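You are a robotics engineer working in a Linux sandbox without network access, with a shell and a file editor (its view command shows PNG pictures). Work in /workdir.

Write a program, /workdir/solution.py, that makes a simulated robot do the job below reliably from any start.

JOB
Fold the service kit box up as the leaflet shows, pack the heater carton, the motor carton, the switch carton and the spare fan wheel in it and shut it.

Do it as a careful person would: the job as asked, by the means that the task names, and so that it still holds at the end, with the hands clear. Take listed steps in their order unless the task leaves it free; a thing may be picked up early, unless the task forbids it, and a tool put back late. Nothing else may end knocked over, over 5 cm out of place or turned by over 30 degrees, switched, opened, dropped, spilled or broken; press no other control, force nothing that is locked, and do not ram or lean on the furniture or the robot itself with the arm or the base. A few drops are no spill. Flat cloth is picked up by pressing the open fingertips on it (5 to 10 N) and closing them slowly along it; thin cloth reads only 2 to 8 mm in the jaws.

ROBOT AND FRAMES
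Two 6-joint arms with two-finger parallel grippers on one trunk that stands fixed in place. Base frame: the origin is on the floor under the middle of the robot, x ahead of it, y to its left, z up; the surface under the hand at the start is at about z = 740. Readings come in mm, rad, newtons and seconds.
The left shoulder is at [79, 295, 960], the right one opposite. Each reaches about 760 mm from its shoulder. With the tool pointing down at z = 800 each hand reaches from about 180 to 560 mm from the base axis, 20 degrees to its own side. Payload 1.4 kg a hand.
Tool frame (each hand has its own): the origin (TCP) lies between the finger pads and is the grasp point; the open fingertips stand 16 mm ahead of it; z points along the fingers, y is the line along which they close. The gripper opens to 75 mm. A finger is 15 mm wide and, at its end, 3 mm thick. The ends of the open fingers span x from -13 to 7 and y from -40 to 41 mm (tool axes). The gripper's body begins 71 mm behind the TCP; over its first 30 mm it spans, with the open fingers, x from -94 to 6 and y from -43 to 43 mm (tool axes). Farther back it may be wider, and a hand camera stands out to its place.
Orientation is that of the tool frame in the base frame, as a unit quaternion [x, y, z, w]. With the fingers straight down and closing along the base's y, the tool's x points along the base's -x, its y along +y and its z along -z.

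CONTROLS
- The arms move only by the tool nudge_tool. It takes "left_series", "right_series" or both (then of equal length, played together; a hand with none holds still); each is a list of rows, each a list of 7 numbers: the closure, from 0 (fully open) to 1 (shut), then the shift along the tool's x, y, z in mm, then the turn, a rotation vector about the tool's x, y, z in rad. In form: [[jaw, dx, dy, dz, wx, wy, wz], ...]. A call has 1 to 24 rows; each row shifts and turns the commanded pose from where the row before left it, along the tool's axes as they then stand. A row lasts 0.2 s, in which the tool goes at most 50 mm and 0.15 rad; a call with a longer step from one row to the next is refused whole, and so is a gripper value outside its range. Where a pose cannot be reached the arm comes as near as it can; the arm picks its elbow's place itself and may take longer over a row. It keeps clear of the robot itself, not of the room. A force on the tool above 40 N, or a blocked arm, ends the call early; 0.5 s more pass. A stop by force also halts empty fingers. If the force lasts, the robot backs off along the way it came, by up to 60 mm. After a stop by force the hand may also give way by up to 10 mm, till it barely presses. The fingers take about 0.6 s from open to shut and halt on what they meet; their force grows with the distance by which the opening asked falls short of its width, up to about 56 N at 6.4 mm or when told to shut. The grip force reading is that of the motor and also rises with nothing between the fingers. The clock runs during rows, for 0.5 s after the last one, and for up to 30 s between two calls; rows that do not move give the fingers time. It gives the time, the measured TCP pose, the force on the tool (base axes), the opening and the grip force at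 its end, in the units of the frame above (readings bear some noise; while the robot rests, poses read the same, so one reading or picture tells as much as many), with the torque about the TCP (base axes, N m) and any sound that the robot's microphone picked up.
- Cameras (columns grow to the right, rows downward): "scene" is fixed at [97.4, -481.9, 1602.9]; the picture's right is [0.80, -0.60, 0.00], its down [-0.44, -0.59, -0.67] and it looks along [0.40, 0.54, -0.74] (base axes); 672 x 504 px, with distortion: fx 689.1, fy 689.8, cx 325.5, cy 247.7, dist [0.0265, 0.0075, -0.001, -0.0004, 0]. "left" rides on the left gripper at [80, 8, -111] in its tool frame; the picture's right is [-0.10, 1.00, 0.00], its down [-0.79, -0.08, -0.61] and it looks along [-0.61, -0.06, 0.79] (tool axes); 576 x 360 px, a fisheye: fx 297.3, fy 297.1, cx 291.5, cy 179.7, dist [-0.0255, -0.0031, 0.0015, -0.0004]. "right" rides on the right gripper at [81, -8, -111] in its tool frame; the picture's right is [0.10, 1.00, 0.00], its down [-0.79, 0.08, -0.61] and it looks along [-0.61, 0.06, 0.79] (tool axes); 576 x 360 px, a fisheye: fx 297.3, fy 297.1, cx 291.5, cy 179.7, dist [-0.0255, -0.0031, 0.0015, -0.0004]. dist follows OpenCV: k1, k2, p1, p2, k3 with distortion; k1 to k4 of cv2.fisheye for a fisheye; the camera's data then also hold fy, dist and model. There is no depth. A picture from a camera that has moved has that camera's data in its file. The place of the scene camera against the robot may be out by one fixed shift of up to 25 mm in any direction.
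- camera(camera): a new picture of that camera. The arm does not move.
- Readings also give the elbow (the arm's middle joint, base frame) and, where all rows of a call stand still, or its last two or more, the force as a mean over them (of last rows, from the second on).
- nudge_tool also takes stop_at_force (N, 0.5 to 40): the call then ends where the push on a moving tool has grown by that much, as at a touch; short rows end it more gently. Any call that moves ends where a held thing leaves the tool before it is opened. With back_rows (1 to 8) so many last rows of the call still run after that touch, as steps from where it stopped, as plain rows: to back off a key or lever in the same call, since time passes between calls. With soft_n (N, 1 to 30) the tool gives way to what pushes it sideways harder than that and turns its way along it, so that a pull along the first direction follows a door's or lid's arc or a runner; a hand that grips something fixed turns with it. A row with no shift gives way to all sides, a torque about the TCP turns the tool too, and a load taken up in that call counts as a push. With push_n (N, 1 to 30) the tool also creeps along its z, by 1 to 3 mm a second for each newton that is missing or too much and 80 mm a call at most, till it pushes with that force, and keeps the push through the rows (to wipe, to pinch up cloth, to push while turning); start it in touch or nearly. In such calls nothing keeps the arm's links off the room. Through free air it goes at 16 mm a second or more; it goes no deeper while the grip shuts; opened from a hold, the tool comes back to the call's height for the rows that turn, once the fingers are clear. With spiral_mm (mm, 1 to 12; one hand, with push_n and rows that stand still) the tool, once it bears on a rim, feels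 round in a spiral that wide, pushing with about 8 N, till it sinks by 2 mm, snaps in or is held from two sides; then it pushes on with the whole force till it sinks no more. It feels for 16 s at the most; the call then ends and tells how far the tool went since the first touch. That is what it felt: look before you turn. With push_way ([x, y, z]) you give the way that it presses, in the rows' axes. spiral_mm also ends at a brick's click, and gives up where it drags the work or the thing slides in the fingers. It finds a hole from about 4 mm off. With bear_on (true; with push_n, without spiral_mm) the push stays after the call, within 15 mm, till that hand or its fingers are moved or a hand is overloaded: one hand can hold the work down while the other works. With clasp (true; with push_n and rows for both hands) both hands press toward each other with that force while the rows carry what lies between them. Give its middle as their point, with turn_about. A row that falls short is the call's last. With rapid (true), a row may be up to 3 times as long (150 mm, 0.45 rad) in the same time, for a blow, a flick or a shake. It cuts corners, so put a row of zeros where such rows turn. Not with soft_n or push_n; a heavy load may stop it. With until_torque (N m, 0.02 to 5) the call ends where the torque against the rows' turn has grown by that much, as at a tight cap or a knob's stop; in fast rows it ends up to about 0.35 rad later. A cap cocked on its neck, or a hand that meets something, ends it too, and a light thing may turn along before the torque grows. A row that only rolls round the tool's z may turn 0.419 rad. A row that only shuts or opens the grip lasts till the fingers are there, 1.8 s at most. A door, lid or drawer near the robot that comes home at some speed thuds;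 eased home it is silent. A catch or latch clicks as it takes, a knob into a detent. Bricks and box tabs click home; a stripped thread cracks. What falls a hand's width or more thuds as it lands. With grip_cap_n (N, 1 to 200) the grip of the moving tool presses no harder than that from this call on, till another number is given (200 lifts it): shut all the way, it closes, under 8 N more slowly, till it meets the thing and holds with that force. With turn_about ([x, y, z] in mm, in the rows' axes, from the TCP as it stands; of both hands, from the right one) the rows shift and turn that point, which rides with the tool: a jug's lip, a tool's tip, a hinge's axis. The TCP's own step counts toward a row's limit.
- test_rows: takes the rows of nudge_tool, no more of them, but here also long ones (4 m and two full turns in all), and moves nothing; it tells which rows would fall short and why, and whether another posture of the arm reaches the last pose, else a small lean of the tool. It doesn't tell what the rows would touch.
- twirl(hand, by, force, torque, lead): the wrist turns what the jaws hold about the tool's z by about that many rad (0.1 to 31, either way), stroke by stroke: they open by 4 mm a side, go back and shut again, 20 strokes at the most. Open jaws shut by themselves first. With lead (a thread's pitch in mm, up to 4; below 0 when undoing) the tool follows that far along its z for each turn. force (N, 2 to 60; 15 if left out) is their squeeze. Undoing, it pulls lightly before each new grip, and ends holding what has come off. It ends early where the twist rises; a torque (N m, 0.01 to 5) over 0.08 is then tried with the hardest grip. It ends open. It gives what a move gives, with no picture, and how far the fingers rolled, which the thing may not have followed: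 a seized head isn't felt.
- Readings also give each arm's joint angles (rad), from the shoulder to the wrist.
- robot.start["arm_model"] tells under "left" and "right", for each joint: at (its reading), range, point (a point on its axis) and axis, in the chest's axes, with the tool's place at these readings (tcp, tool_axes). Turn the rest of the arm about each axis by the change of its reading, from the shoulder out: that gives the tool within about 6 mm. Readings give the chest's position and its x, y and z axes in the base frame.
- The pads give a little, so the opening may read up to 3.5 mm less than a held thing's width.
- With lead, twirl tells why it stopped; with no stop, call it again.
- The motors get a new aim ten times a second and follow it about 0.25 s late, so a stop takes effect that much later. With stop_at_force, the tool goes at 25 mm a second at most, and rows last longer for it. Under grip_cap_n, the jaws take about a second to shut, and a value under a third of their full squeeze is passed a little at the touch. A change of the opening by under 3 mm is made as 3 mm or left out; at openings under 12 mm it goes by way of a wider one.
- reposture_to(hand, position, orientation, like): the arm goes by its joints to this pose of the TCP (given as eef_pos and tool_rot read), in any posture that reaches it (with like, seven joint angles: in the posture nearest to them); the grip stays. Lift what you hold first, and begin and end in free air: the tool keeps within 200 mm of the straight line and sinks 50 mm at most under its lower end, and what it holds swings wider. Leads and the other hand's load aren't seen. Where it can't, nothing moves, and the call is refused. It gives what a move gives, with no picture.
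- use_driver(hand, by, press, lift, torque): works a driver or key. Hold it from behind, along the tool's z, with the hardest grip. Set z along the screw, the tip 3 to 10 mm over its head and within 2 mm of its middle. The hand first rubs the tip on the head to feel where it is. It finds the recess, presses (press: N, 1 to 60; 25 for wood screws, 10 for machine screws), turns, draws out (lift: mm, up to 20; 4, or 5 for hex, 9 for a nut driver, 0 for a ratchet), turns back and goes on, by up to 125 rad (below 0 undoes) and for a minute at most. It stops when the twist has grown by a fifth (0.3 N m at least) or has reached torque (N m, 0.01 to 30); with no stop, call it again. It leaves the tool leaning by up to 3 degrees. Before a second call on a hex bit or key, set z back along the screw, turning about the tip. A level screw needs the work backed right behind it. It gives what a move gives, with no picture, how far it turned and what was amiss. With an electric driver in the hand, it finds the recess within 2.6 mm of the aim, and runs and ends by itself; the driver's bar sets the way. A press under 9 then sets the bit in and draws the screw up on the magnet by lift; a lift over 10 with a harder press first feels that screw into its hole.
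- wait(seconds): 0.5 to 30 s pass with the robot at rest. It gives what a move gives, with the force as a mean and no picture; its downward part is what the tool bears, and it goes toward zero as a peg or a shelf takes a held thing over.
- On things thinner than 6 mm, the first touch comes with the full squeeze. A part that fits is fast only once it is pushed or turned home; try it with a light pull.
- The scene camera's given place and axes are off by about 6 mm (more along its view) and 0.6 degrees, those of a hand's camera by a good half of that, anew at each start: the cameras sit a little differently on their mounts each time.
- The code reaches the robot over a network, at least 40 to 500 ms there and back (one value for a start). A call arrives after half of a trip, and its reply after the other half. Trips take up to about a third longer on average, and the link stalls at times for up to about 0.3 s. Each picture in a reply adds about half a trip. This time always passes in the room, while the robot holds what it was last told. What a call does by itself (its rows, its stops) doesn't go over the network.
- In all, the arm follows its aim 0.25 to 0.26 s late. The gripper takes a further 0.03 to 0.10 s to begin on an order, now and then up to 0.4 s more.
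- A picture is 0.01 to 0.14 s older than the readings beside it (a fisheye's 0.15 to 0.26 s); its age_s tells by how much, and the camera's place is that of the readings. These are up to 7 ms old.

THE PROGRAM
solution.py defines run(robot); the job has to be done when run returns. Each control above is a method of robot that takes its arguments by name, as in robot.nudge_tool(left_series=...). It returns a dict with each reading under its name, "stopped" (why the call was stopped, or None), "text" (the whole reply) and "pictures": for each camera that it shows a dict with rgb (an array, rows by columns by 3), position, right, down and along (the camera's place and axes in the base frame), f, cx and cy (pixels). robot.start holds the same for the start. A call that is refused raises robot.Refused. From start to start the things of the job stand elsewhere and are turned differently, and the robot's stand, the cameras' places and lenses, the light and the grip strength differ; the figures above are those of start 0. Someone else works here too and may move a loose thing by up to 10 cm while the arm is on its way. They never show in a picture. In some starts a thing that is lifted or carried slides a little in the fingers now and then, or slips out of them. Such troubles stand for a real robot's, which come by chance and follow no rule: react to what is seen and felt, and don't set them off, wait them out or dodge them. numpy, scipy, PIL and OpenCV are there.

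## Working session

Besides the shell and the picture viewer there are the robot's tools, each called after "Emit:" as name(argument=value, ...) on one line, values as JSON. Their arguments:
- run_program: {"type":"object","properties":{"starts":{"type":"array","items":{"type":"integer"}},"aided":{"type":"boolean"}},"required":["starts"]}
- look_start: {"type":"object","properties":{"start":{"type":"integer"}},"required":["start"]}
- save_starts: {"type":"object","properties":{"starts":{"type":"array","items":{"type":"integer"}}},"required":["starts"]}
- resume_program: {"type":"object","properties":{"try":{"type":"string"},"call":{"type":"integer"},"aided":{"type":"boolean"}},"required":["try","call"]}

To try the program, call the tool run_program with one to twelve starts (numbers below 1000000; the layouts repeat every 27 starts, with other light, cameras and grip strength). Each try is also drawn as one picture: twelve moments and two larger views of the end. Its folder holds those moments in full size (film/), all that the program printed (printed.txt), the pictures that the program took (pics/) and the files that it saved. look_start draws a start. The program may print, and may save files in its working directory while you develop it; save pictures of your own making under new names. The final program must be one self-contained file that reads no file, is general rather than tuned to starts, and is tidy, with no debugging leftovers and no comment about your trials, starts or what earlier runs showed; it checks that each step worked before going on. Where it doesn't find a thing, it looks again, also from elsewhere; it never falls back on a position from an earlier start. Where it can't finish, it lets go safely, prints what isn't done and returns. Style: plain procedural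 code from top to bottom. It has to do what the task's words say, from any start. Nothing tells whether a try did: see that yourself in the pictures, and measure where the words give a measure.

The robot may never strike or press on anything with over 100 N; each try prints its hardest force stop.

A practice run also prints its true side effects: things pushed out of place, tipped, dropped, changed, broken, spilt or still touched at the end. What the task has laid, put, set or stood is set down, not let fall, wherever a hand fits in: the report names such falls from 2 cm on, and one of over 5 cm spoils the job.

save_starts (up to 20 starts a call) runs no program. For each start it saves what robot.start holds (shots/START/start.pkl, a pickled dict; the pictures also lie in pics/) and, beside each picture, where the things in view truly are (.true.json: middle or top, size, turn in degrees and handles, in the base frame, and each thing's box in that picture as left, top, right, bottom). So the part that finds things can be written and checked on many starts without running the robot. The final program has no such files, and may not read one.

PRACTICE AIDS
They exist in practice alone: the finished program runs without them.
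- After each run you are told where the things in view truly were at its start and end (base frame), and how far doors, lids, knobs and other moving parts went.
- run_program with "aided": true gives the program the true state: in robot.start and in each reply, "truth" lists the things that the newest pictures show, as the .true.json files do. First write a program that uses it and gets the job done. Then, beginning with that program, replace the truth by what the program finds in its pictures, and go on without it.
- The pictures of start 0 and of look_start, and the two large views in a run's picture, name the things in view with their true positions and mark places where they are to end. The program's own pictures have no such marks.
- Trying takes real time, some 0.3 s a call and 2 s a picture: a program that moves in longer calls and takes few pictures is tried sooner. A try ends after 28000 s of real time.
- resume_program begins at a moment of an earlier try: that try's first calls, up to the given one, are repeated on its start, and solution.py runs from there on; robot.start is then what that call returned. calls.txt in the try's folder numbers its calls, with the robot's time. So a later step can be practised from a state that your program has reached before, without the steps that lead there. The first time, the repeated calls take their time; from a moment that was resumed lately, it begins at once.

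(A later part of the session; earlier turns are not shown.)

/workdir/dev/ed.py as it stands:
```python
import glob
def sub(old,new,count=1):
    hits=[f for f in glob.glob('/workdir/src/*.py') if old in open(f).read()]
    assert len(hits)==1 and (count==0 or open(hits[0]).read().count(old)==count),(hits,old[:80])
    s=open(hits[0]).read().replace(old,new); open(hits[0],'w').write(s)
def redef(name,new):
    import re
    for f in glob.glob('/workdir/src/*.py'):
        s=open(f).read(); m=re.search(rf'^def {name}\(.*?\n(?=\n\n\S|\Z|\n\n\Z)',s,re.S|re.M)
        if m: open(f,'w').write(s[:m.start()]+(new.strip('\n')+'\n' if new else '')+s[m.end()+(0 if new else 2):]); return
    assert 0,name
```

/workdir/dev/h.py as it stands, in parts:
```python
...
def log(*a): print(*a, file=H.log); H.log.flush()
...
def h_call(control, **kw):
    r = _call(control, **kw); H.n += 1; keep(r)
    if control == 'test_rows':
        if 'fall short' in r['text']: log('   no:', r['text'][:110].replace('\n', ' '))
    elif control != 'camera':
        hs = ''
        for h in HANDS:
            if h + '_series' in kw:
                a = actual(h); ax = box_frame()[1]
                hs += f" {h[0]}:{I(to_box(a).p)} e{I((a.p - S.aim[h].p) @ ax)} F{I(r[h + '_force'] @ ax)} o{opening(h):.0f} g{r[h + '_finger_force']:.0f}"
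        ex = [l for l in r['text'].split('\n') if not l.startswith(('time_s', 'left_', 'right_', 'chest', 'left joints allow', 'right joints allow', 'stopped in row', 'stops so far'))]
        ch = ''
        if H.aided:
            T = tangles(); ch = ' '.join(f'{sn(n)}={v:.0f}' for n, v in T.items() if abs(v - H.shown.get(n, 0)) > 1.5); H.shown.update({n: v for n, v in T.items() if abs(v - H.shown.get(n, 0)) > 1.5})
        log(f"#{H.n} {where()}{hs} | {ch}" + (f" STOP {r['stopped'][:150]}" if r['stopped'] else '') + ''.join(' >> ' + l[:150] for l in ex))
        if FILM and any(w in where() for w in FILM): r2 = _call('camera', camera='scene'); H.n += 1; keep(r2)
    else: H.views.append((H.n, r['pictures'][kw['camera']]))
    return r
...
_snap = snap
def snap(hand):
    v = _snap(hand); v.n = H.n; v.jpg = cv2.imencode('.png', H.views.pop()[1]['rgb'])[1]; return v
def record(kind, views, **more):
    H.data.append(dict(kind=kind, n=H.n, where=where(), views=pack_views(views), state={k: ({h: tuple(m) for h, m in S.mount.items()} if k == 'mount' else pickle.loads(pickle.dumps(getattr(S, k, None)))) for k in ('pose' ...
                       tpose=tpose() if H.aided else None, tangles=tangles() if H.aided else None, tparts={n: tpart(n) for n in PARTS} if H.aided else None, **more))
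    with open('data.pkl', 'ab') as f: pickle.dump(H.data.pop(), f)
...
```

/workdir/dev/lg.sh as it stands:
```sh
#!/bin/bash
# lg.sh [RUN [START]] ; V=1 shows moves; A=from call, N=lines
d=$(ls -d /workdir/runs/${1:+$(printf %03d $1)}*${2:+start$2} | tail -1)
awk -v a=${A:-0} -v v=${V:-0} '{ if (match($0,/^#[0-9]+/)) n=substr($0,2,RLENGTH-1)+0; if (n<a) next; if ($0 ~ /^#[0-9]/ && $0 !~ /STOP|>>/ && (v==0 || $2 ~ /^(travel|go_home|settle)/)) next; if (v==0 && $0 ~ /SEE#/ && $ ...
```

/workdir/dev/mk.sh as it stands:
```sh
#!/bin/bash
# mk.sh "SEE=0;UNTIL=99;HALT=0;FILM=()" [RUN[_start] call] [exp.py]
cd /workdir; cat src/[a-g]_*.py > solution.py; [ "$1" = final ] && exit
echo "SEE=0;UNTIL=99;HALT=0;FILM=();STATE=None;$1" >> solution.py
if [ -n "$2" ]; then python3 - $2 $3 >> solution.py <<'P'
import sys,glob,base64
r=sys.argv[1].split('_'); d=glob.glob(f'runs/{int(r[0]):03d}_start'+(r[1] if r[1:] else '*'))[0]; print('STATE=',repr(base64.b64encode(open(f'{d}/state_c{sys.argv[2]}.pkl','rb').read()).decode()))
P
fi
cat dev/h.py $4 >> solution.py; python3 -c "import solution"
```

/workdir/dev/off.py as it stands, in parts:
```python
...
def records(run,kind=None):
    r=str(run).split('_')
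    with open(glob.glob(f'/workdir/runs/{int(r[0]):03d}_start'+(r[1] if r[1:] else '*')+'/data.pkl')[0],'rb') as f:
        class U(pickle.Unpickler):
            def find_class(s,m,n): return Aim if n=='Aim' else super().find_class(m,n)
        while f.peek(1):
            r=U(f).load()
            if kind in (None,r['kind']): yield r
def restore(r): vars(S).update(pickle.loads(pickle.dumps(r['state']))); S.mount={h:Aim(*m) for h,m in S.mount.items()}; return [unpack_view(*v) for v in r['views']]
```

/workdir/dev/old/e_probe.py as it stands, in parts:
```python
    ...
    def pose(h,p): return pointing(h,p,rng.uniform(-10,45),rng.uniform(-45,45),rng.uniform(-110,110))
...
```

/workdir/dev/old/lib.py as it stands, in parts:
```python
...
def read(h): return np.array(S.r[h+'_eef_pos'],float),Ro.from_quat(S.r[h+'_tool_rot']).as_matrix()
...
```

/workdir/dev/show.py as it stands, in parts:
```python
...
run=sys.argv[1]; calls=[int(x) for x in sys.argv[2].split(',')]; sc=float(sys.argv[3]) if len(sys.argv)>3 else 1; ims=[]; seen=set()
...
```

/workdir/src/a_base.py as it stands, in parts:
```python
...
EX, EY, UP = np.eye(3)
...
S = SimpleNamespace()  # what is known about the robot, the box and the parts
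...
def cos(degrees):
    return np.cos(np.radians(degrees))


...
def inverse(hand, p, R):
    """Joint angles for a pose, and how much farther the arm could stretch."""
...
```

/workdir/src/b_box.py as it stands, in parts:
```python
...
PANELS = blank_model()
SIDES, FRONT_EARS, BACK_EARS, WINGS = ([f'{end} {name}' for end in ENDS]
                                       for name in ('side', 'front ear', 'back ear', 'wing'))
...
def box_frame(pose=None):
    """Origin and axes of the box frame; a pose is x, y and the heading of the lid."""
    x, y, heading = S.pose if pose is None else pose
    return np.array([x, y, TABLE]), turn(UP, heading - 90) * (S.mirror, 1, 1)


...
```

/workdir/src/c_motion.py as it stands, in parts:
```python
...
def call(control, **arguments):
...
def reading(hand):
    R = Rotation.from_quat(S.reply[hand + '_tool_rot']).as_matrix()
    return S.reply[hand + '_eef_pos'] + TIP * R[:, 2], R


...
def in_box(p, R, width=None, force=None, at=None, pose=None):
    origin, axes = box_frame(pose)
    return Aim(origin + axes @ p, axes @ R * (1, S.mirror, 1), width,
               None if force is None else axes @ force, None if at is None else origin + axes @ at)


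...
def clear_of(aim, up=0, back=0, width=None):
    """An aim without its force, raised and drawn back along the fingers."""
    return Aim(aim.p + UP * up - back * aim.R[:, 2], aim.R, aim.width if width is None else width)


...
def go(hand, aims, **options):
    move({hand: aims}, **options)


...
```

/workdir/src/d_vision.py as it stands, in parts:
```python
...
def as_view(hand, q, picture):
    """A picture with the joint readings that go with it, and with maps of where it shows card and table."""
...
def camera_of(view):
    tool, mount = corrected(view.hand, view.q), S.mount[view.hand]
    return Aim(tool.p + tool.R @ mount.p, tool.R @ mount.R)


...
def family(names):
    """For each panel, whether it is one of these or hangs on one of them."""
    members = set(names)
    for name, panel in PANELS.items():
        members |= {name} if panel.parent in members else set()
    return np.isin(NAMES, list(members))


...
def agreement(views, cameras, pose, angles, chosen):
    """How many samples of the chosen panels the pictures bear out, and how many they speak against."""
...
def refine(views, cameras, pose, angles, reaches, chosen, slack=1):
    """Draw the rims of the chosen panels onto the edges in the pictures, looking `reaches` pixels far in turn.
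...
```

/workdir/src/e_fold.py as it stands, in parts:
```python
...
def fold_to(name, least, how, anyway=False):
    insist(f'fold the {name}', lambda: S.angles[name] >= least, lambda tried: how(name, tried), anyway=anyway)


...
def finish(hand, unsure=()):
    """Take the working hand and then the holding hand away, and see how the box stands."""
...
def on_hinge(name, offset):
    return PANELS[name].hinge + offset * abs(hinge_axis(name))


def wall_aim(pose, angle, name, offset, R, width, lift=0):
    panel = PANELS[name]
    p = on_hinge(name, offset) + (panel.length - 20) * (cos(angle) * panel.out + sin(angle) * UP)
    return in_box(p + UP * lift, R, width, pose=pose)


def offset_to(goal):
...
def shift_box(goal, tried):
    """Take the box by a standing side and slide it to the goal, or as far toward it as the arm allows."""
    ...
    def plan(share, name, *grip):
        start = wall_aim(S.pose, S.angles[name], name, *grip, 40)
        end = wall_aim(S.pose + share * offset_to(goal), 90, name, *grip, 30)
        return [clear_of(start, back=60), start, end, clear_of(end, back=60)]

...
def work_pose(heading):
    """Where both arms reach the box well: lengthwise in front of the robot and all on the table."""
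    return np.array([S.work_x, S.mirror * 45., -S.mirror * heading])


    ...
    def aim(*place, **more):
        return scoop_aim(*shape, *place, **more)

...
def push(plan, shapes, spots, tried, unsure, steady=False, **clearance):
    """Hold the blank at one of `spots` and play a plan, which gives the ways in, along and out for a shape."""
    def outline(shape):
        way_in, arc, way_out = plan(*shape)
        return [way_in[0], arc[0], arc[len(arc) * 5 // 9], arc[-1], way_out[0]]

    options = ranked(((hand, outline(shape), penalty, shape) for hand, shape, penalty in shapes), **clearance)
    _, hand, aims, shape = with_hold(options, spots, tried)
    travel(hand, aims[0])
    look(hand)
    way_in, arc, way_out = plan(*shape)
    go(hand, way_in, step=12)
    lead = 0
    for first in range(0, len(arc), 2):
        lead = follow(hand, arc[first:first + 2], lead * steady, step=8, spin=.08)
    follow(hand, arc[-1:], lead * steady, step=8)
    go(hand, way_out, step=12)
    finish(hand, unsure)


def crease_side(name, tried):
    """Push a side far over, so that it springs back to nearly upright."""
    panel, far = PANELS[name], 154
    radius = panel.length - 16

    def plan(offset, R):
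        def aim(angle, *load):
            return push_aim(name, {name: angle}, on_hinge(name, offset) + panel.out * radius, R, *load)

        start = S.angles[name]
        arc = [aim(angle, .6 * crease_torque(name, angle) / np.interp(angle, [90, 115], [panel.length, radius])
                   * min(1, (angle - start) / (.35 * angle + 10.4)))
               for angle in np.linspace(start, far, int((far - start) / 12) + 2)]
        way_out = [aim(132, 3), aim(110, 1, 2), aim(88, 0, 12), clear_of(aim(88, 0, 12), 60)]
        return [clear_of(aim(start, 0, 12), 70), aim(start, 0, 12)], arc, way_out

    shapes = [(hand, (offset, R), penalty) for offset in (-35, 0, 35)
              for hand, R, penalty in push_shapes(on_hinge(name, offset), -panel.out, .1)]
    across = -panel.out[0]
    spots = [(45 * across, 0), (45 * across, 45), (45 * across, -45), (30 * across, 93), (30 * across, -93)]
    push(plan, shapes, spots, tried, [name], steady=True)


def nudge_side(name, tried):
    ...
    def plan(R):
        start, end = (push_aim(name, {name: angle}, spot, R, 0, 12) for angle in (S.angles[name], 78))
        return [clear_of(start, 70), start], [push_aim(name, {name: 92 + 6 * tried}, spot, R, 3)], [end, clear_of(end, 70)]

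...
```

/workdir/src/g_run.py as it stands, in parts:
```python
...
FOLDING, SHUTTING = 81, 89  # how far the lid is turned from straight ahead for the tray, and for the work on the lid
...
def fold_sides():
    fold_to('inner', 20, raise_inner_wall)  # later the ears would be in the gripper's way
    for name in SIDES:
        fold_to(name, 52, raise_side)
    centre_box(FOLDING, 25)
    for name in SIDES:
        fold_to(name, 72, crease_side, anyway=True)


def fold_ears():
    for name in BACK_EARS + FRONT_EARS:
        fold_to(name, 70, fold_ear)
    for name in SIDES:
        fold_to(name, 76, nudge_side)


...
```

Emit:
resume_program(try="097_start0", call=158, aided=true)

```text
start 0: the program ran to its end; ended at 387 s after 46 calls; force stops 0; side effects: none; picture: runs/098_start0/film.png
truly, at the start (base frame, mm): service kit box middle [467.0, 147.0, 741.0], turned 162.0 degrees; heater carton middle [605.0, 404.0, 753.0], turned 41.0 degrees; service kit box inside top [466.0, 146.0, 743.0], turned 162.0 degrees; motor carton middle [699.0, 87.0, 753.0], turned 119.0 degrees; switch carton middle [654.0, -62.0, 751.0], turned -114.0 degrees; spare fan wheel middle [519.0, -305.0, 748.0], turned -149.0 degrees; yellow banded nozzle middle [370.0, -550.0, 763.0], turned -90.0 degrees; blue banded nozzle middle [445.0, -590.0, 767.0], turned -90.0 degrees; red banded nozzle middle [370.0, -630.0, 767.0], turned -90.0 degrees; service kit box right side middle [361.0, 182.0, 741.0], turned to 0.0 degrees (shut 90.0, open 0.0); service kit box right front ear middle [391.0, 272.0, 741.0], turned to -0.0 degrees (shut 90.0, open 0.0); service kit box right back ear middle [332.0, 94.0, 741.0], turned to 0.0 degrees (shut 90.0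, open 0.0); green banded nozzle middle [445.0, -680.0, 770.0], turned -90.0 degrees; service kit box front wall middle [496.0, 237.0, 741.0], turned to -0.0 degrees (shut 90.0, open 0.0); white banded nozzle middle [370.0, -710.0, 770.0], turned -90.0 degrees; service kit box wall top middle [505.0, 263.0, 741.0], turned to -0.0 degrees (shut 90.0, open 0.0)
truly, at the end (base frame, mm): service kit box middle [401.0, 55.0, 742.0], turned -169.0 degrees; heater carton middle [605.0, 404.0, 753.0], turned 41.0 degrees; service kit box inside top [401.0, 53.0, 743.0], turned -169.0 degrees; motor carton middle [699.0, 87.0, 753.0], turned 119.0 degrees; switch carton middle [654.0, -62.0, 751.0], turned -114.0 degrees; spare fan wheel middle [519.0, -305.0, 748.0], turned -149.0 degrees; service kit box inner wall middle [373.0, 199.0, 753.0], turned to 26.0 degrees (shut 90.0, open 0.0); service kit box wall top middle [377.0, 174.0, 742.0], turned to 0.2 degrees (shut 90.0, open 0.0); service kit box right front ear middle [290.0, 130.0, 765.0], turned to -1.1 degrees (shut 90.0, open 0.0); service kit box right lid wing middle [338.0, -146.0, 742.0], turned to 0.1 degrees (shut 90.0, open 0.0); service kit box lid flap middle [452.0, -206.0, 742.0], turned to -0.0 degrees (shut 90.0, open 0.0); service kit box front wall middle [383.0, 147.0, 742.0], turned to 0.6 degrees (shut 90.0, open 0.0); service kit box left front ear middle [475.0, 166.0, 765.0], turned to -1.2 degrees (shut 90.0, open 0.0); service kit box lid middle [436.0, -124.0, 742.0], turned to 0.0 degrees (shut 90.0, open 0.0); service kit box right back ear middle [327.0, -55.0, 765.0], turned to -0.9 degrees (shut 90.0, open 0.0); service kit box right side middle [309.0, 37.0, 765.0], turned to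 74.0 degrees (shut 90.0, open 0.0)
truly, parts that move: service kit box right side turns from 90 (shut) to 0 (open) degrees: 0 at the start, 0 to 138.9 on the way, 74 at the end; service kit box right front ear turns from 90 (shut) to 0 (open) degrees: -0 at the start, -4.8 to -0 on the way, -1.1 at the end; service kit box right back ear turns from 90 (shut) to 0 (open) degrees: 0 at the start, -5 to 0 on the way, -0.9 at the end; service kit box front wall turns from 90 (shut) to 0 (open) degrees: -0 at the start, -0.2 to 1.1 on the way, 0.6 at the end; service kit box wall top turns from 90 (shut) to 0 (open) degrees: -0 at the start, -0.3 to 5 on the way, 0.2 at the end; service kit box lid flap turns from 90 (shut) to 0 (open) degrees: 0 at the start, 0 to 0 on the way, -0 at the end; service kit box back wall turns from 90 (shut) to 0 (open) degrees: -0 at the start, -0.7 to 1.8 on the way, -0 at the end; service kit box inner wall turns from 90 (shut) to 0 (open) degrees: -0 at the start, -0 to 55.8 on the way, 26 at the end
```

```bash
cd /workdir; A=150 V=1 X='with_hold|finish:' dev/lg.sh
```

```text
   OPT push<crease_side left 0.22 0 z0,0,-100 x-25,-97,0 131 hold -30,93
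   SEE#164 look<push 406,49,-82  err [-0.3, -6.7, -0.6]  BAD
#165 push<crease_side l:133,1,13 e0,1,3 F1,0,1 o0 g39
#166 push<crease_side l:115,0,24 e1,0,-2 F3,-4,-1 o0 g39 | NS=64
#167 push<crease_side l:93,2,35 e-1,2,0 F2,2,-1 o0 g39 | back=2 NS=88
#168 push<crease_side l:79,0,32 e-2,1,-2 F6,-1,0 | NS=107
#169 push<crease_side l:70,0,28 e0,1,-3 F2,2,1 o0 g39 | back=-0 NS=126
#170 push<crease_side l:65,0,23 e7,1,2 F8,-5,7 o0 g39 | NS=137 NFE=-2 NBE=-3
#171 push<crease_side l:64,-1,22 e11,0,4 F6,-1,9 | NS=139 NFE=-5 NBE=-5
#172 push<crease_side l:110,-3,89 e2,-3,-4 F-1,0,-1 | NS=74 NFE=-1 NBE=-1
   SEE#181 review 402,55,-81 NS=74 err [-4.3, -0.7, -0.0]  BAD
   OPT push<crease_side left 0.23 -35 z-17,12,-98 x95,29,-13 127 hold 30,93
   SEE#187 look<push 409,55,-81  err [2.8, -0.3, -0.3] 
#188 push<crease_side l:-129,-34,23 e-1,1,5 F-1,1,2
#189 push<crease_side l:-107,-36,27 e0,-1,-4 F-5,1,-1 | FS=75
#190 push<crease_side l:-84,-35,31 e5,-1,-7 F-5,1,-1 | FS=101
#191 push<crease_side l:-70,-40,28 e10,-6,-11 F-7,1,2 | FS=115
#192 push<crease_side l:-65,-38,24 e8,-8,-11 F-5,1,2 | FS=127
#193 push<crease_side l:-66,-33,22 e1,-5,-9 F-8,4,0 | FS=129
#194 push<crease_side l:-63,-35,21 e-1,-6,-8 F-6,2,3 | FS=135
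#195 push<crease_side l:-110,-35,88 e1,0,-5 F1,0,-3 | FS=73
   SEE#204 review 397,56,-79 FS=74 err [-5, -0.9, -0.1]  BAD
```

View /workdir/v/s.png

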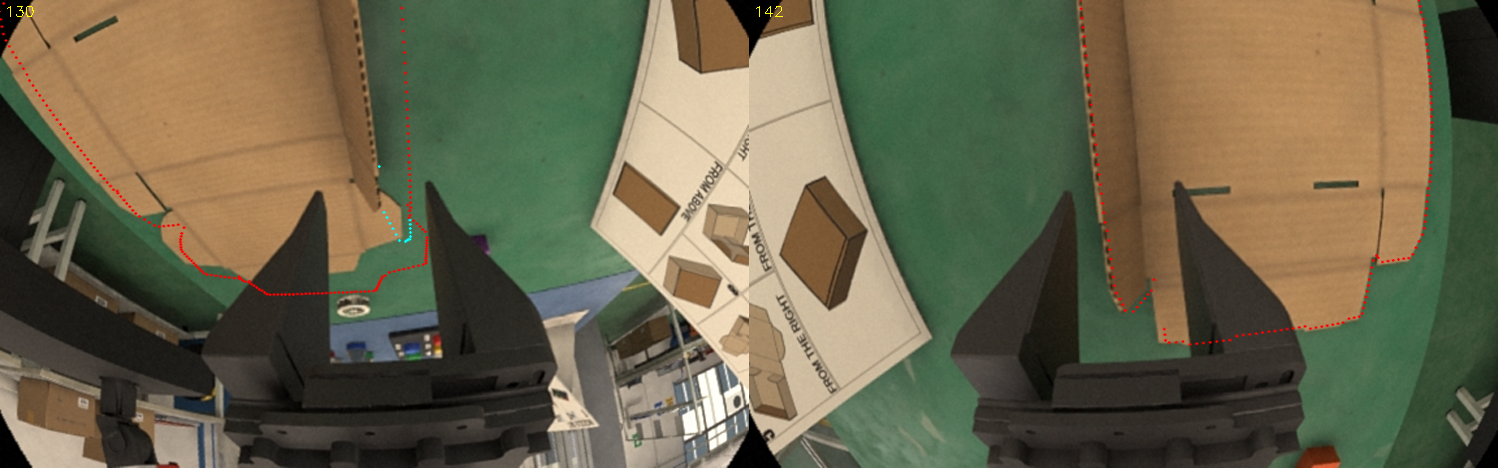

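```bash
cd /workdir; grep -E '^#(12[5-9]|13[0-3]|139|14[0-2]) ' runs/097_start25/log.txt | cut -c1-160; sed -n '126,134p' runs/097_start25/calls.txt | cut -c1-200; ls runs/097_start25/pics | sed -n 1,6p; python3 - <<'E'
exec(open('/workdir/dev/off.py').read())
import os
for r in records('97_25','box'):
    if r['n'] in (99,114,130,142):
        v=restore(r)[0]; print(r['n'],v.hand,np.round(v.q,2),np.round(np.degrees(S.errors[v.hand][:6]),1),np.round(r['tpose'],1),np.round(S.pose,1))
E
```

```text
#129 travel:497<shift_box l:-93,-2,85 e3,-1,1 F1,-1,1 o40 g0 | 
#131 shift_box:1170<logged l:-95,17,23 e4,-3,-4 F6,-3,1 o40 g0 | 
#132 shift_box:1171<logged l:-100,19,27 e0,-1,0 F-1,1,0 o0 g41 | FS=66
#133 withdraw:1052<back_off l:-97,7,103 e3,-1,-12 F-2,1,-2 o0 g41 | 
#141 travel:497<shift_box l:-96,-40,87 e1,0,3 F10,-2,-1 o40 g0 | 
126 207.0 s camera
127 207.6 s test_rows
128 207.7 s test_rows
129 210.7 s nudge_tool
130 210.8 s camera
131 213.5 s nudge_tool
132 215.0 s nudge_tool
133 217.6 s nudge_tool
134 222.6 s nudge_tool
000_left.json
000_left.png
000_right.json
000_right.png
000_scene.json
000_scene.png
99 right [-0.45  0.89  1.09  0.84  0.02 -0.07] [-0.4  0.   0.6 -2.2 -0.9  3.9] [ 519.5   37.6 -154. ] [ 514.7   37.7 -154. ]
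114 right [-0.49  1.01  0.86  1.03  0.24  0.6 ] [-0.4  0.   0.6 -2.2 -0.9  3.9] [ 444.5   40.6 -111. ] [ 440.9   40.9 -111.3]
130 left [ 0.49  1.18  0.55  1.35 -0.3  -1.13] [-0.1 -0.4  0.2 -3.9 -1.2  0.9] [414.5  41.6 -94. ] [411.3  42.3 -93.8]
142 left [ 0.26  0.99  1.02  1.14 -0.32  1.75] [-0.1 -0.4  0.2 -3.9 -1.2  0.9] [416.5  40.6 -94. ] [413.8  42.1 -94.3]
```

```bash
cd /workdir; python3 - <<'E'
exec(open('/workdir/dev/ed.py').read())
sub("    panel, far = PANELS[name], 154\n","    panel, far = PANELS[name], 142\n")
sub("""        way_out = [aim(132, 3), aim(110, 1, 2), aim(88, 0, 12), clear_of(aim(88, 0, 12), 60)]""",
"""        press = aim(160, 1)._replace(force=box_frame()[1] @ (-5 * panel.out - 24 * UP))
        way_out = [press] * 6 + [aim(132, 4), aim(110, 1.5, 2), aim(88, 0, 12), clear_of(aim(88, 0, 12), 60)]""")
sub("""    go(hand, way_out, step=12)
    finish(hand, unsure)""","""    go(hand, way_out[:6], step=12)
    go(hand, way_out[5:], step=12)
    finish(hand, unsure)""")
E
cat > /tmp/e1.py <<'E'
_look=look
def look(hand,unsure=()):
    p=S.pose.copy(); a=dict(S.angles); r0=reading(hand)[0]; _look(hand,unsure); S.pose=p; S.angles=a
    call('wait',seconds=.5); log('   moved',np.round(reading(hand)[0]-r0,1)); _look(hand,unsure)
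def experiment():
    for n in SIDES: crease_side(n,0)
E
dev/mk.sh "SEE=2" 97_0 158 /tmp/e1.py
```

```text
(no output)
```

Emit:
resume_program(try="097_start0", call=158, aided=true)

```text
start 0: the program ran to its end; ended at 394 s after 51 calls; force stops 0; side effects: none; picture: runs/099_start0/film.png
truly, at the start (base frame, mm): service kit box middle [467.0, 147.0, 741.0], turned 162.0 degrees; heater carton middle [605.0, 404.0, 753.0], turned 41.0 degrees; service kit box inside top [466.0, 146.0, 743.0], turned 162.0 degrees; motor carton middle [699.0, 87.0, 753.0], turned 119.0 degrees; switch carton middle [654.0, -62.0, 751.0], turned -114.0 degrees; spare fan wheel middle [519.0, -305.0, 748.0], turned -149.0 degrees; yellow banded nozzle middle [370.0, -550.0, 763.0], turned -90.0 degrees; blue banded nozzle middle [445.0, -590.0, 767.0], turned -90.0 degrees; red banded nozzle middle [370.0, -630.0, 767.0], turned -90.0 degrees; service kit box right side middle [361.0, 182.0, 741.0], turned to 0.0 degrees (shut 90.0, open 0.0); service kit box right front ear middle [391.0, 272.0, 741.0], turned to -0.0 degrees (shut 90.0, open 0.0); service kit box right back ear middle [332.0, 94.0, 741.0], turned to 0.0 degrees (shut 90.0, open 0.0); green banded nozzle middle [445.0, -680.0, 770.0], turned -90.0 degrees; service kit box front wall middle [496.0, 237.0, 741.0], turned to -0.0 degrees (shut 90.0, open 0.0); white banded nozzle middle [370.0, -710.0, 770.0], turned -90.0 degrees; service kit box wall top middle [505.0, 263.0, 741.0], turned to -0.0 degrees (shut 90.0, open 0.0)
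truly, at the end (base frame, mm): service kit box middle [377.0, 56.0, 742.0], turned -159.0 degrees; heater carton middle [605.0, 404.0, 753.0], turned 41.0 degrees; service kit box inside top [378.0, 54.0, 743.0], turned -159.0 degrees; motor carton middle [699.0, 87.0, 753.0], turned 119.0 degrees; switch carton middle [654.0, -62.0, 751.0], turned -114.0 degrees; spare fan wheel middle [519.0, -305.0, 748.0], turned -149.0 degrees; service kit box inner wall middle [325.0, 193.0, 752.0], turned to 25.7 degrees (shut 90.0, open 0.0); service kit box left front ear middle [431.0, 178.0, 765.0], turned to -1.1 degrees (shut 90.0, open 0.0); service kit box wall top middle [334.0, 170.0, 742.0], turned to 0.2 degrees (shut 90.0, open 0.0); service kit box right lid wing middle [350.0, -153.0, 742.0], turned to 0.1 degrees (shut 90.0, open 0.0); service kit box front wall middle [344.0, 144.0, 742.0], turned to -0.0 degrees (shut 90.0, open 0.0); service kit box right front ear middle [256.0, 111.0, 765.0], turned to -6.0 degrees (shut 90.0, open 0.0); service kit box lid flap middle [472.0, -193.0, 742.0], turned to -0.0 degrees (shut 90.0, open 0.0); service kit box right back ear middle [323.0, -64.0, 765.0], turned to -6.2 degrees (shut 90.0, open 0.0); service kit box lid middle [442.0, -114.0, 742.0], turned to 0.0 degrees (shut 90.0, open 0.0); service kit box left side middle [464.0, 89.0, 765.0], turned to 74.3 degrees (shut 90.0, open 0.0)
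truly, parts that move: service kit box right side turns from 90 (shut) to 0 (open) degrees: 0 at the start, 0 to 144.8 on the way, 80.6 at the end; service kit box right front ear turns from 90 (shut) to 0 (open) degrees: -0 at the start, -16.4 to -0 on the way, -6 at the end; service kit box right back ear turns from 90 (shut) to 0 (open) degrees: 0 at the start, -16.6 to 0 on the way, -6.2 at the end; service kit box front wall turns from 90 (shut) to 0 (open) degrees: -0 at the start, -0 to 0.6 on the way, -0 at the end; service kit box wall top turns from 90 (shut) to 0 (open) degrees: -0 at the start, -0 to 0.2 on the way, 0.2 at the end; service kit box inner wall turns from 90 (shut) to 0 (open) degrees: 26 at the start, 25.7 to 26 on the way, 25.7 at the end; service kit box lid flap turns from 90 (shut) to 0 (open) degrees: 0 at the start, 0 to 0 on the way, -0 at the end; service kit box right lid wing turns from 90 (shut) to 0 (open) degrees: 0 at the start, 0 to 0.1 on the way, 0.1 at the end
```

```bash
cd /workdir; A=150 V=1 X='with_hold|finish:' dev/lg.sh
```

```text
   OPT push<crease_side left 0.22 -35 z0,0,-100 x-19,-98,0 131 hold -30,93
   SEE#164 look<look 405,51,-82  err [-1.4, -5.1, -0.6]  BAD
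#165 look<push
   moved [-0.1  0.2 -0.2]
   SEE#166 look<look 405,51,-82  err [-1, -5, -0.5]  BAD
#167 push<crease_side l:133,-33,13 e0,2,2 F0,2,0 o0 g39
#168 push<crease_side l:115,-35,23 e2,0,-2 F1,1,-2 o0 g39 | NS=63
#169 push<crease_side l:92,-33,36 e-2,2,0 F3,-2,-1 o0 g39 | back=2 NS=90
#170 push<crease_side l:79,-36,33 e-3,1,-2 F5,-2,0 o0 g39 | back=0 NS=101
#171 push<crease_side l:69,-36,28 e-1,0,-2 F5,-3,2 o0 g39 | NS=120
#172 push<crease_side l:64,-36,25 e0,-1,-1 F7,-4,4 o0 g39 | NS=132
#173 push<crease_side l:63,-36,24 e-1,-2,-2 F5,0,3 o0 g39 | NS=135
#174 push<crease_side l:61,-36,17 e4,-1,2 F6,0,24 o0 g39 | NS=145 NFE=-16 NBE=-17
#175 push<crease_side l:107,-38,90 e-1,-3,-4 F0,1,-2 o0 g39 | NS=81 NFE=-6 NBE=-6
   SEE#184 review 404,56,-82 NS=81 NFE=-5 err [-3.9, -1.1, -0.2] 
   OPT push<crease_side left -0.00 -35 z-17,11,-98 x82,-53,-21 15 hold 30,93
   SEE#190 look<look 411,58,-82 FW=1 err [2.6, 1.4, -0.3] 
#191 look<push
   moved [ 0.5 -0.6  0.3]
   SEE#192 look<look 409,59,-82 FW=1 err [0.9, 2.3, -0.4] 
#193 push<crease_side l:-132,-34,18 e0,1,3 F6,-2,1
#194 push<crease_side l:-112,-36,24 e0,-1,-4 F0,-1,-3 | FS=74
#195 push<crease_side l:-85,-35,32 e6,0,-6 F-5,2,-1 | FS=103
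#196 push<crease_side l:-71,-40,28 e11,-5,-11 F-3,0,0 | FS=114
#197 push<crease_side l:-66,-39,26 e8,-9,-10 F-6,1,2 | FS=126
#198 push<crease_side l:-65,-39,26 e7,-12,-11 F-3,-2,1
#199 push<crease_side l:-73,-42,-3 e-15,-7,-20 F-8,-1,12 | FS=114
#200 push<crease_side l:-110,-37,88 e2,-2,-5 F7,-4,-2 | FS=74
   SEE#209 review 378,58,-70 NS=77 FS=81 FW=-3 err [-0.2, -0.2, -1.0] FS=81/74
```

```bash
cd /workdir; A=360 N=150 V=1 X='ratchet|with_hold|finish:' dev/lg.sh 97 25 | head -42; grep -E 'NS=' runs/097_start25/log.txt | sed -n '12,30p' | cut -c1-130
```

```text
   SEE#366 review 380,37,-83 inner=24 FS=66 FFE=83 err [-2.7, 0.2, -0.4] 
=== fold the near side try 0 (call 366, step 4)
   OPT push<nudge_side left 0.22  z0,0,-100 x54,-84,0 39 hold 0,93
   SEE#372 look<push 382,37,-84 top=-1 err [-0.3, -0, -1.1] 
#373 push<nudge_side l:144,-33,9 e1,2,2 F0,0,2
#374 push<nudge_side l:97,-33,33 e-3,2,-1 F5,-1,-1 | NS=92
#375 push<nudge_side l:97,-33,33 e-3,2,-1 F4,-2,-1
#376 push<nudge_side l:125,-38,94 e0,-3,-2 F-1,0,-2 | NS=75
   SEE#385 review 380,37,-84 inner=23 NS=76 err [-3.6, 0.7, -0.6] 
=== fold the near side try 1 (call 385, step 4)
   OPT push<nudge_side left 0.24  z0,0,-100 x55,-84,0 44 hold 0,93
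   SEE#391 look<push 382,38,-84 front=-0 top=1 NS=72 err [-1.5, 1.2, -1.1] 
#392 push<nudge_side l:131,-33,22 e0,2,1 F-1,-1,1 o0 g38
#393 push<nudge_side l:94,-35,33 e0,0,-1 F4,0,-2 o0 g39 | NS=92
#394 push<nudge_side l:94,-34,33 e0,1,-2 F4,-1,-1 o0 g38
#395 push<nudge_side l:126,-38,93 e0,-3,-3 F3,-4,-1 o0 g38 | NS=75
   SEE#404 review 382,39,-84 front=3 inner=22 NS=76 err [-3.5, 0.9, -0.4] 
=== fold the near side try 2 (call 404, step 4)
   OPT push<nudge_side left 0.25  z0,0,-100 x57,-82,0 50 hold 0,93
   SEE#410 look<push 384,39,-85 front=-0 top=2 err [-1.4, 1, -1.2] 
#411 push<nudge_side l:127,-33,27 e0,2,3 F0,1,0
#412 push<nudge_side l:94,-37,33 e5,-2,-2 F3,4,-1 | NS=92
#413 push<nudge_side l:95,-37,33 e5,-2,-2 F6,0,0
#414 push<nudge_side l:126,-36,92 e0,-1,-4 F2,-5,0 | NS=75
   SEE#423 review 385,39,-86 inner=21 NS=76 err [-3.5, 0.8, 0.3] inner=21/26
=== fold the near side try 3 (call 423, step 4)
   OPT push<nudge_side left 0.21  z21,15,-97 x65,71,25 53 hold 0,93
   SEE#429 look<push 384,40,-86  err [-4, 1.6, 0.1] inner=21/26 BAD
#430 push<nudge_side l:148,-33,18 e-1,2,2 F0,0,2 o0 g38
#431 push<nudge_side l:97,-39,36 e7,-4,-1 F7,-2,1 o0 g38 | NS=92
#432 push<nudge_side l:97,-39,36 e7,-4,-1 F5,-1,2 o0 g38
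#433 push<nudge_side l:141,-37,91 e0,-2,-2 F-1,-1,-1 o0 g38 | NS=64
   SEE#442 review 390,41,-88 NS=64 FFE=83 err [-2.9, 0.1, 0.3] inner=20/26
##### FAILED GiveUp('fold the near side')
#202 ratchet:1239<raise_side l:107,-33,17 e1,2,0 F1,-2,15 o42 g0 | NS=65
#203 ratchet:1243<raise_side l:111,-34,15 e0,1,-2 F-3,3,-2 o66 g0 | NS=31
   SEE#204 look:831<ratchet 386,36,-81 NS=5 err [-1.6, -2.1, 0.5] top=-6/0 NS=5/31 BAD
#207 ratchet:1239<raise_side l:106,-32,17 e0,3,0 F-1,-2,15 o43 g0 | NS=69
#208 ratchet:1243<raise_side l:111,-35,14 e0,0,-3 F-1,0,-2 o66 g0 | NS=34
   SEE#209 look:831<ratchet 383,35,-82 NS=2 err [-0.0, -2.5, -0.1] top=-6/0 NS=2/34 BAD
#212 ratchet:1239<raise_side l:104,-32,17 e-2,3,0 F2,-3,15 o43 g0 | NS=71
#213 ratchet:1243<raise_side l:110,-34,15 e-2,1,-2 F-3,2,-1 o66 g0 | NS=36
   SEE#214 look:831<ratchet 384,35,-83 NS=37 err [-0.3, -1.6, 0.2] top=-6/0
#217 ratchet:1239<raise_side l:95,-31,6 e-10,4,-11 F2,-5,14 o3 g9 | NS=120
#218 ratchet:1243<raise_side l:102,-34,15 e-1,1,-2 F-3,3,-2 o48 g0 | NS=62
   SEE#219 look:831<ratchet 381,35,-83 NS=64 err [-1.5, -1.8, -0.4] top=-6/0
   SEE#225 review:840<finish 378,38,-83 inner=26 NS=64 err [-4.6, 1.3, 0.0] front=5/0 top=-8/0 BAD
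#233 push:1296<crease_side l:113,-35,27 e1,0,-1 F2,0,0 o0 g37 | NS=69
#234 push:1296<crease_side l:87,-34,36 e-4,1,0 F0,2,-1 o0 g37 | NS=97
#235 push:1296<crease_side l:71,-35,31 e-8,1,-2 F9,-4,2 o0 g37 | NS=115
#236 push:1296<crease_side l:70,-36,30 e-7,0,-1 F4,-1,2 o0 g38 | NS=119
#238 push:1298<crease_side l:112,-36,90 e2,-1,-3 F1,-4,-2 o0 g37 | NS=74
   SEE#247 review:840<finish 379,38,-84 NS=75 err [-4.2, 1.5, 0.5] front=5/-0 top=-8/0 BAD
```

```bash
cd /workdir; python3 - <<'E'
exec(open('/workdir/dev/ed.py').read())
sub("    panel, far = PANELS[name], 142\n","    panel, far = PANELS[name], 132\n")
sub("""aim(160, 1)._replace(force=box_frame()[1] @ (-5 * panel.out - 24 * UP))""","""aim(150, 1)._replace(force=box_frame()[1] @ (-4.5 * panel.out - 22 * UP))""")
sub("""    go(hand, way_out[:6], step=12)
    go(hand, way_out[5:], step=12)
""","""    go(hand, way_out, step=12)
""")
sub("""        fold_to(name, 72, crease_side, anyway=True)""","""        fold_to(name, 69, crease_side, anyway=True)""")
sub("""        fold_to(name, 76, nudge_side)""","""        fold_to(name, 68, nudge_side, anyway=S.angles[name] < 74)""")
sub("{name: 92 + 6 * tried}","{name: 92}")
E
cat > /tmp/e1.py <<'E'
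_look=look
def look(hand,unsure=()):
    p=S.pose.copy(); a=dict(S.angles); r0=reading(hand)[0]; _look(hand,unsure); S.pose=p; S.angles=a
    call('wait',seconds=.5); log('   moved',np.round(reading(hand)[0]-r0,1)); _look(hand,unsure)
def experiment():
    shift_box(work_pose(FOLDING),2)
E
dev/mk.sh "SEE=2" 97_25 126 /tmp/e1.py
```

```text
(no output)
```

Emit:
resume_program(try="097_start25", call=126, aided=true)

```text
start 25: the program ran to its end; ended at 216 s after 9 calls; force stops 0; side effects: svc box left side is still touched; picture: runs/100_start25/film.png
truly, at the start (base frame, mm): service kit box middle [519.0, 36.0, 741.0], turned 114.0 degrees; heater carton middle [375.0, 425.0, 753.0], turned 74.0 degrees; service kit box inside top [517.0, 35.0, 743.0], turned 114.0 degrees; motor carton middle [588.0, 378.0, 753.0], turned 171.0 degrees; switch carton middle [598.0, -238.0, 751.0], turned 86.0 degrees; spare fan wheel middle [324.0, -224.0, 748.0], turned -99.0 degrees; service kit box lid middle [352.0, -39.0, 741.0], turned to -0.0 degrees (shut 90.0, open 0.0); service kit box lid flap middle [276.0, -73.0, 741.0], turned to 0.0 degrees (shut 90.0, open 0.0); service kit box left lid wing middle [391.0, -131.0, 741.0], turned to 0.0 degrees (shut 90.0, open 0.0); service kit box right lid wing middle [309.0, 52.0, 741.0], turned to 0.0 degrees (shut 90.0, open 0.0); service kit box back wall middle [433.0, -2.0, 741.0], turned to -0.0 degrees (shut 90.0, open 0.0); service kit box right back ear middle [388.0, 99.0, 741.0], turned to 0.0 degrees (shut 90.0, open 0.0); service kit box left back ear middle [479.0, -103.0, 741.0], turned to 0.0 degrees (shut 90.0, open 0.0); service kit box right side middle [473.0,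 137.0, 741.0], turned to 0.0 degrees (shut 90.0, open 0.0); service kit box right front ear middle [560.0, 176.0, 741.0], turned to -0.0 degrees (shut 90.0, open 0.0); service kit box left side middle [564.0, -66.0, 741.0], turned to -0.0 degrees (shut 90.0, open 0.0)
truly, at the end (base frame, mm): service kit box middle [386.0, 41.0, 741.0], turned 179.0 degrees; heater carton middle [375.0, 425.0, 753.0], turned 74.0 degrees; service kit box inside top [386.0, 40.0, 743.0], turned 179.0 degrees; motor carton middle [588.0, 378.0, 753.0], turned 171.0 degrees; switch carton middle [598.0, -238.0, 751.0], turned 86.0 degrees; spare fan wheel middle [438.0, -352.0, 748.0], turned -105.0 degrees; service kit box left side middle [488.0, 40.0, 761.0], turned to 53.2 degrees (shut 90.0, open 0.0); service kit box left back ear middle [486.0, -53.0, 761.0], turned to 0.0 degrees (shut 90.0, open 0.0); service kit box left front ear middle [489.0, 135.0, 761.0], turned to 0.0 degrees (shut 90.0, open 0.0); service kit box back wall middle [385.0, -52.0, 741.0], turned to 0.0 degrees (shut 90.0, open 0.0); service kit box front wall middle [388.0, 135.0, 742.0], turned to 0.1 degrees (shut 90.0, open 0.0); service kit box left lid wing middle [484.0, -145.0, 742.0], turned to 0.1 degrees (shut 90.0, open 0.0); service kit box wall top middle [388.0, 163.0, 742.0], turned to -0.2 degrees (shut 90.0, open 0.0); service kit box inner wall middle [388.0, 190.0, 742.0], turned to -0.1 degrees (shut 90.0, open 0.0); service kit box lid middle [384.0, -141.0, 741.0], turned to -0.0 degrees (shut 90.0, open 0.0); service kit box lid flap middle [383.0, -225.0, 741.0], turned to -0.0 degrees (shut 90.0, open 0.0)
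truly, parts that move: service kit box lid turns from 90 (shut) to 0 (open) degrees: -0 at the start, -0 to 0.1 on the way, -0 at the end; service kit box lid flap turns from 90 (shut) to 0 (open) degrees: 0 at the start, 0 to 0 on the way, -0 at the end; service kit box left lid wing turns from 90 (shut) to 0 (open) degrees: 0 at the start, 0 to 0.1 on the way, 0.1 at the end; service kit box right lid wing turns from 90 (shut) to 0 (open) degrees: 0 at the start, 0 to 0.3 on the way, 0.3 at the end; service kit box back wall turns from 90 (shut) to 0 (open) degrees: -0 at the start, -0.6 to 0.5 on the way, 0 at the end; service kit box right back ear turns from 90 (shut) to 0 (open) degrees: 0 at the start, 0 to 0.9 on the way, 0.8 at the end; service kit box left back ear turns from 90 (shut) to 0 (open) degrees: 0 at the start, 0 to 0 on the way, 0 at the end; service kit box right side turns from 90 (shut) to 0 (open) degrees: 0 at the start, 0 to 0.3 on the way, 0.3 at the end
```

```bash
cd /workdir; A=120 V=1 X='with_hold|finish:' dev/lg.sh; python3 dev/show.py 100 130,132 1.3 t;  python3 - <<'E'
import cv2,numpy as np
a=cv2.imread('/workdir/v/s.png')
import subprocess; subprocess.run('python3 /workdir/dev/show.py 97_25 204,214 1.3 t',shell=True)
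b=cv2.imread('/workdir/v/s.png'); cv2.imwrite('/workdir/v/s.png',np.vstack([a,b]) if a.shape[1]==b.shape[1] else b)
E
```

```text
   SEE#130 look<look 398,69,-95 back=-4 flap=-5 NS=-8 NW=-3 FS=62 FW=-13 err [-16.5, 27.7, -0.5] NS=-8/0 FS=62/68 FW=-13/0 BAD
#131 look<shift_box
   moved [ 1.9 -1.9  0.5]
   SEE#132 look<look 421,38,-94 NBE=4 FS=67 err [6.5, -3.7, -0.3]  BAD
#133 shift_box<experiment l:-92,15,28 e6,-5,0 F1,-1,1 o40 g0
#134 shift_box<experiment l:-106,21,36 e-8,1,8 F-2,1,0 | FS=53
##### FAILED Trouble('the side is not between the fingers')
```

View /workdir/v/s.png

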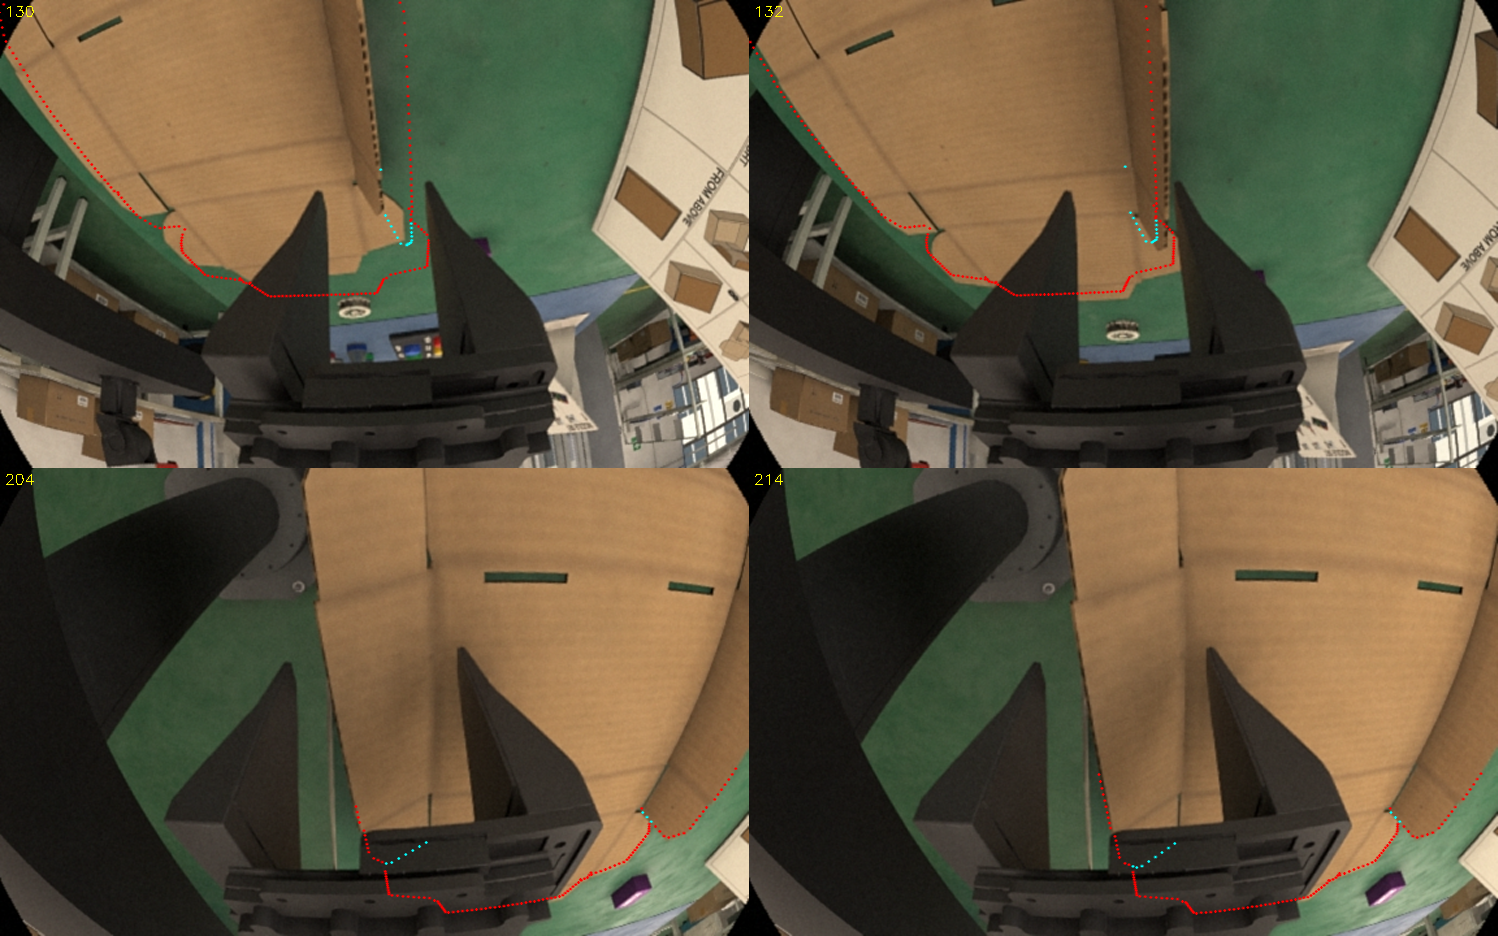

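```bash
cd /workdir; grep CAL runs/097_start*/log.txt | cut -c1-200; ls runs/100_start25/pics runs/100_start25/film | head -40; python3 - <<'E'
import cv2,glob,numpy as np
fs=sorted(glob.glob('/workdir/runs/100_start25/pics/*.png'))[-1:]; a=cv2.imread('/workdir/runs/100_start25/film.png'); cv2.imwrite('/workdir/v/s.png',a[600:])
E
```

```text
runs/097_start0/log.txt:   CAL [ 468.3  148.7 -108.5] off [1.3 1.7] -108.0 -4,-1,2,4,-14,7/3,3,-2 -4,1,8,23,-26,16/12,5,-1
runs/097_start25/log.txt:   CAL [ 519.5   35.6 -155.9] off [ 0.5 -0.4] -156.0 -1,-4,2,-39,-12,9/-14,4,-2 -4,0,6,-22,-9,39/-6,2,2
runs/097_start7/log.txt:   CAL [469.  105.  -74.4] off [1. 2.] -75.0 -6,3,3,15,-16,-35/8,0,0 -1,5,7,0,-15,-6/4,3,4
runs/100_start25/film:
00_0s.png
01_17s.png
02_32s.png
03_51s.png
04_72s.png
05_82s.png
06_103s.png
07_117s.png
08_146s.png
09_174s.png
10_195s.png
11_216s.png

runs/100_start25/pics:
154_right.json
154_right.png
158_left.json
158_left.png
160_left.json
160_left.png
163_scene.json
163_scene.png
```

View /workdir/v/s.png

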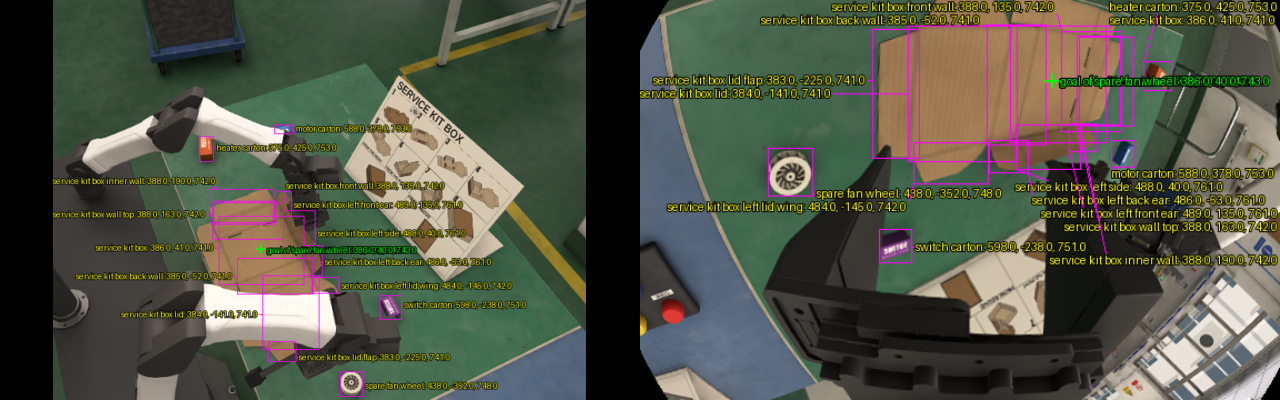

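```bash
cd /workdir; python3 - <<'E'
exec(open('/workdir/dev/ed.py').read())
redef('snap','''
def snap(hand):
    call('wait', seconds=.5)  # a picture is older than its readings, and the arm is slow to settle
    return as_view(hand, inverse(hand, *reading(hand))[0], call('camera', camera=hand)['pictures'][hand])
''')
redef('wall_aim','''
def wall_aim(pose, angle, name, offset, R, width, lift=0):
    """Fingers astride a side; they go deeper while it is still free to lean out and slip from them."""
    p = on_hinge(name, offset) + 30 * cos(angle) * PANELS[name].out + UP * (lift + (30 if S.latched else 18))
    return in_box(p, R, width, pose=pose)
''')
sub("""        start = wall_aim(S.pose, S.angles[name], name, *grip, 40)""","""        start = wall_aim(S.pose, S.angles[name], name, *grip, 32 if S.latched else 54)""")
sub("""        return [clear_of(start, back=60), start, end, clear_of(end, back=60)]""","""        return [clear_of(start, back=65), start, end, clear_of(end, back=65)]""")
s=open('/workdir/dev/h.py').read()
s=s.replace("    elif control != 'camera':","    elif control == 'wait': pass\n    elif control != 'camera':")
open('/workdir/dev/h.py','w').write(s)
E
cat > /tmp/t2.py <<'E'
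exec(open('/workdir/dev/off.py').read())
for r in records('97_25','box'):
    if r['n'] in (204,209,214):
        views=restore(r); S.latched=False; name=r['unsure'][0]
        cameras=[camera_of(v) for v in views]
        cameras,pose,angles=refine(views,cameras,S.pose,dict(S.angles),(16,8,4),~family([name]))
        print(r['n'],'prior',round(S.angles[name]),'true',r['tangles'][name],[ (a,)+tuple(round(x,1) for x in agreement(views,cameras,pose,{**angles,name:a},family([name]))) for a in range(0,50,5)])
E
python3 /tmp/t2.py | sed 's/np.float64//g'
```

```text
204 prior 4 true 31.1 [(0, (0.4), (1.2)), (5, (0.8), (0.5)), (10, (0.0), (0.0)), (15, (0.0), (0.0)), (20, (0.0), (0.0)), (25, (0.0), (0.0)), (30, (0.2), (0.2)), (35, (0.0), (7.7)), (40, (0.0), (16.1)), (45, (0.0), (33.0))]
209 prior 5 true 34.1 [(0, (4.1), (3.1)), (5, (1.9), (1.3)), (10, (0.0), (0.4)), (15, (0.0), (0.0)), (20, (0.0), (0.0)), (25, (0.0), (0.0)), (30, (0.6), (0.5)), (35, (3.6), (1.9)), (40, (0.2), (0.6)), (45, (0.0), (24.0))]
214 prior 2 true 36.0 [(0, (0.9), (6.8)), (5, (0.0), (5.1)), (10, (0.0), (4.1)), (15, (0.0), (3.2)), (20, (0.0), (1.3)), (25, (0.0), (0.0)), (30, (0.6), (0.4)), (35, (3.2), (1.4)), (40, (1.4), (1.9)), (45, (0.0), (29.5))]
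```

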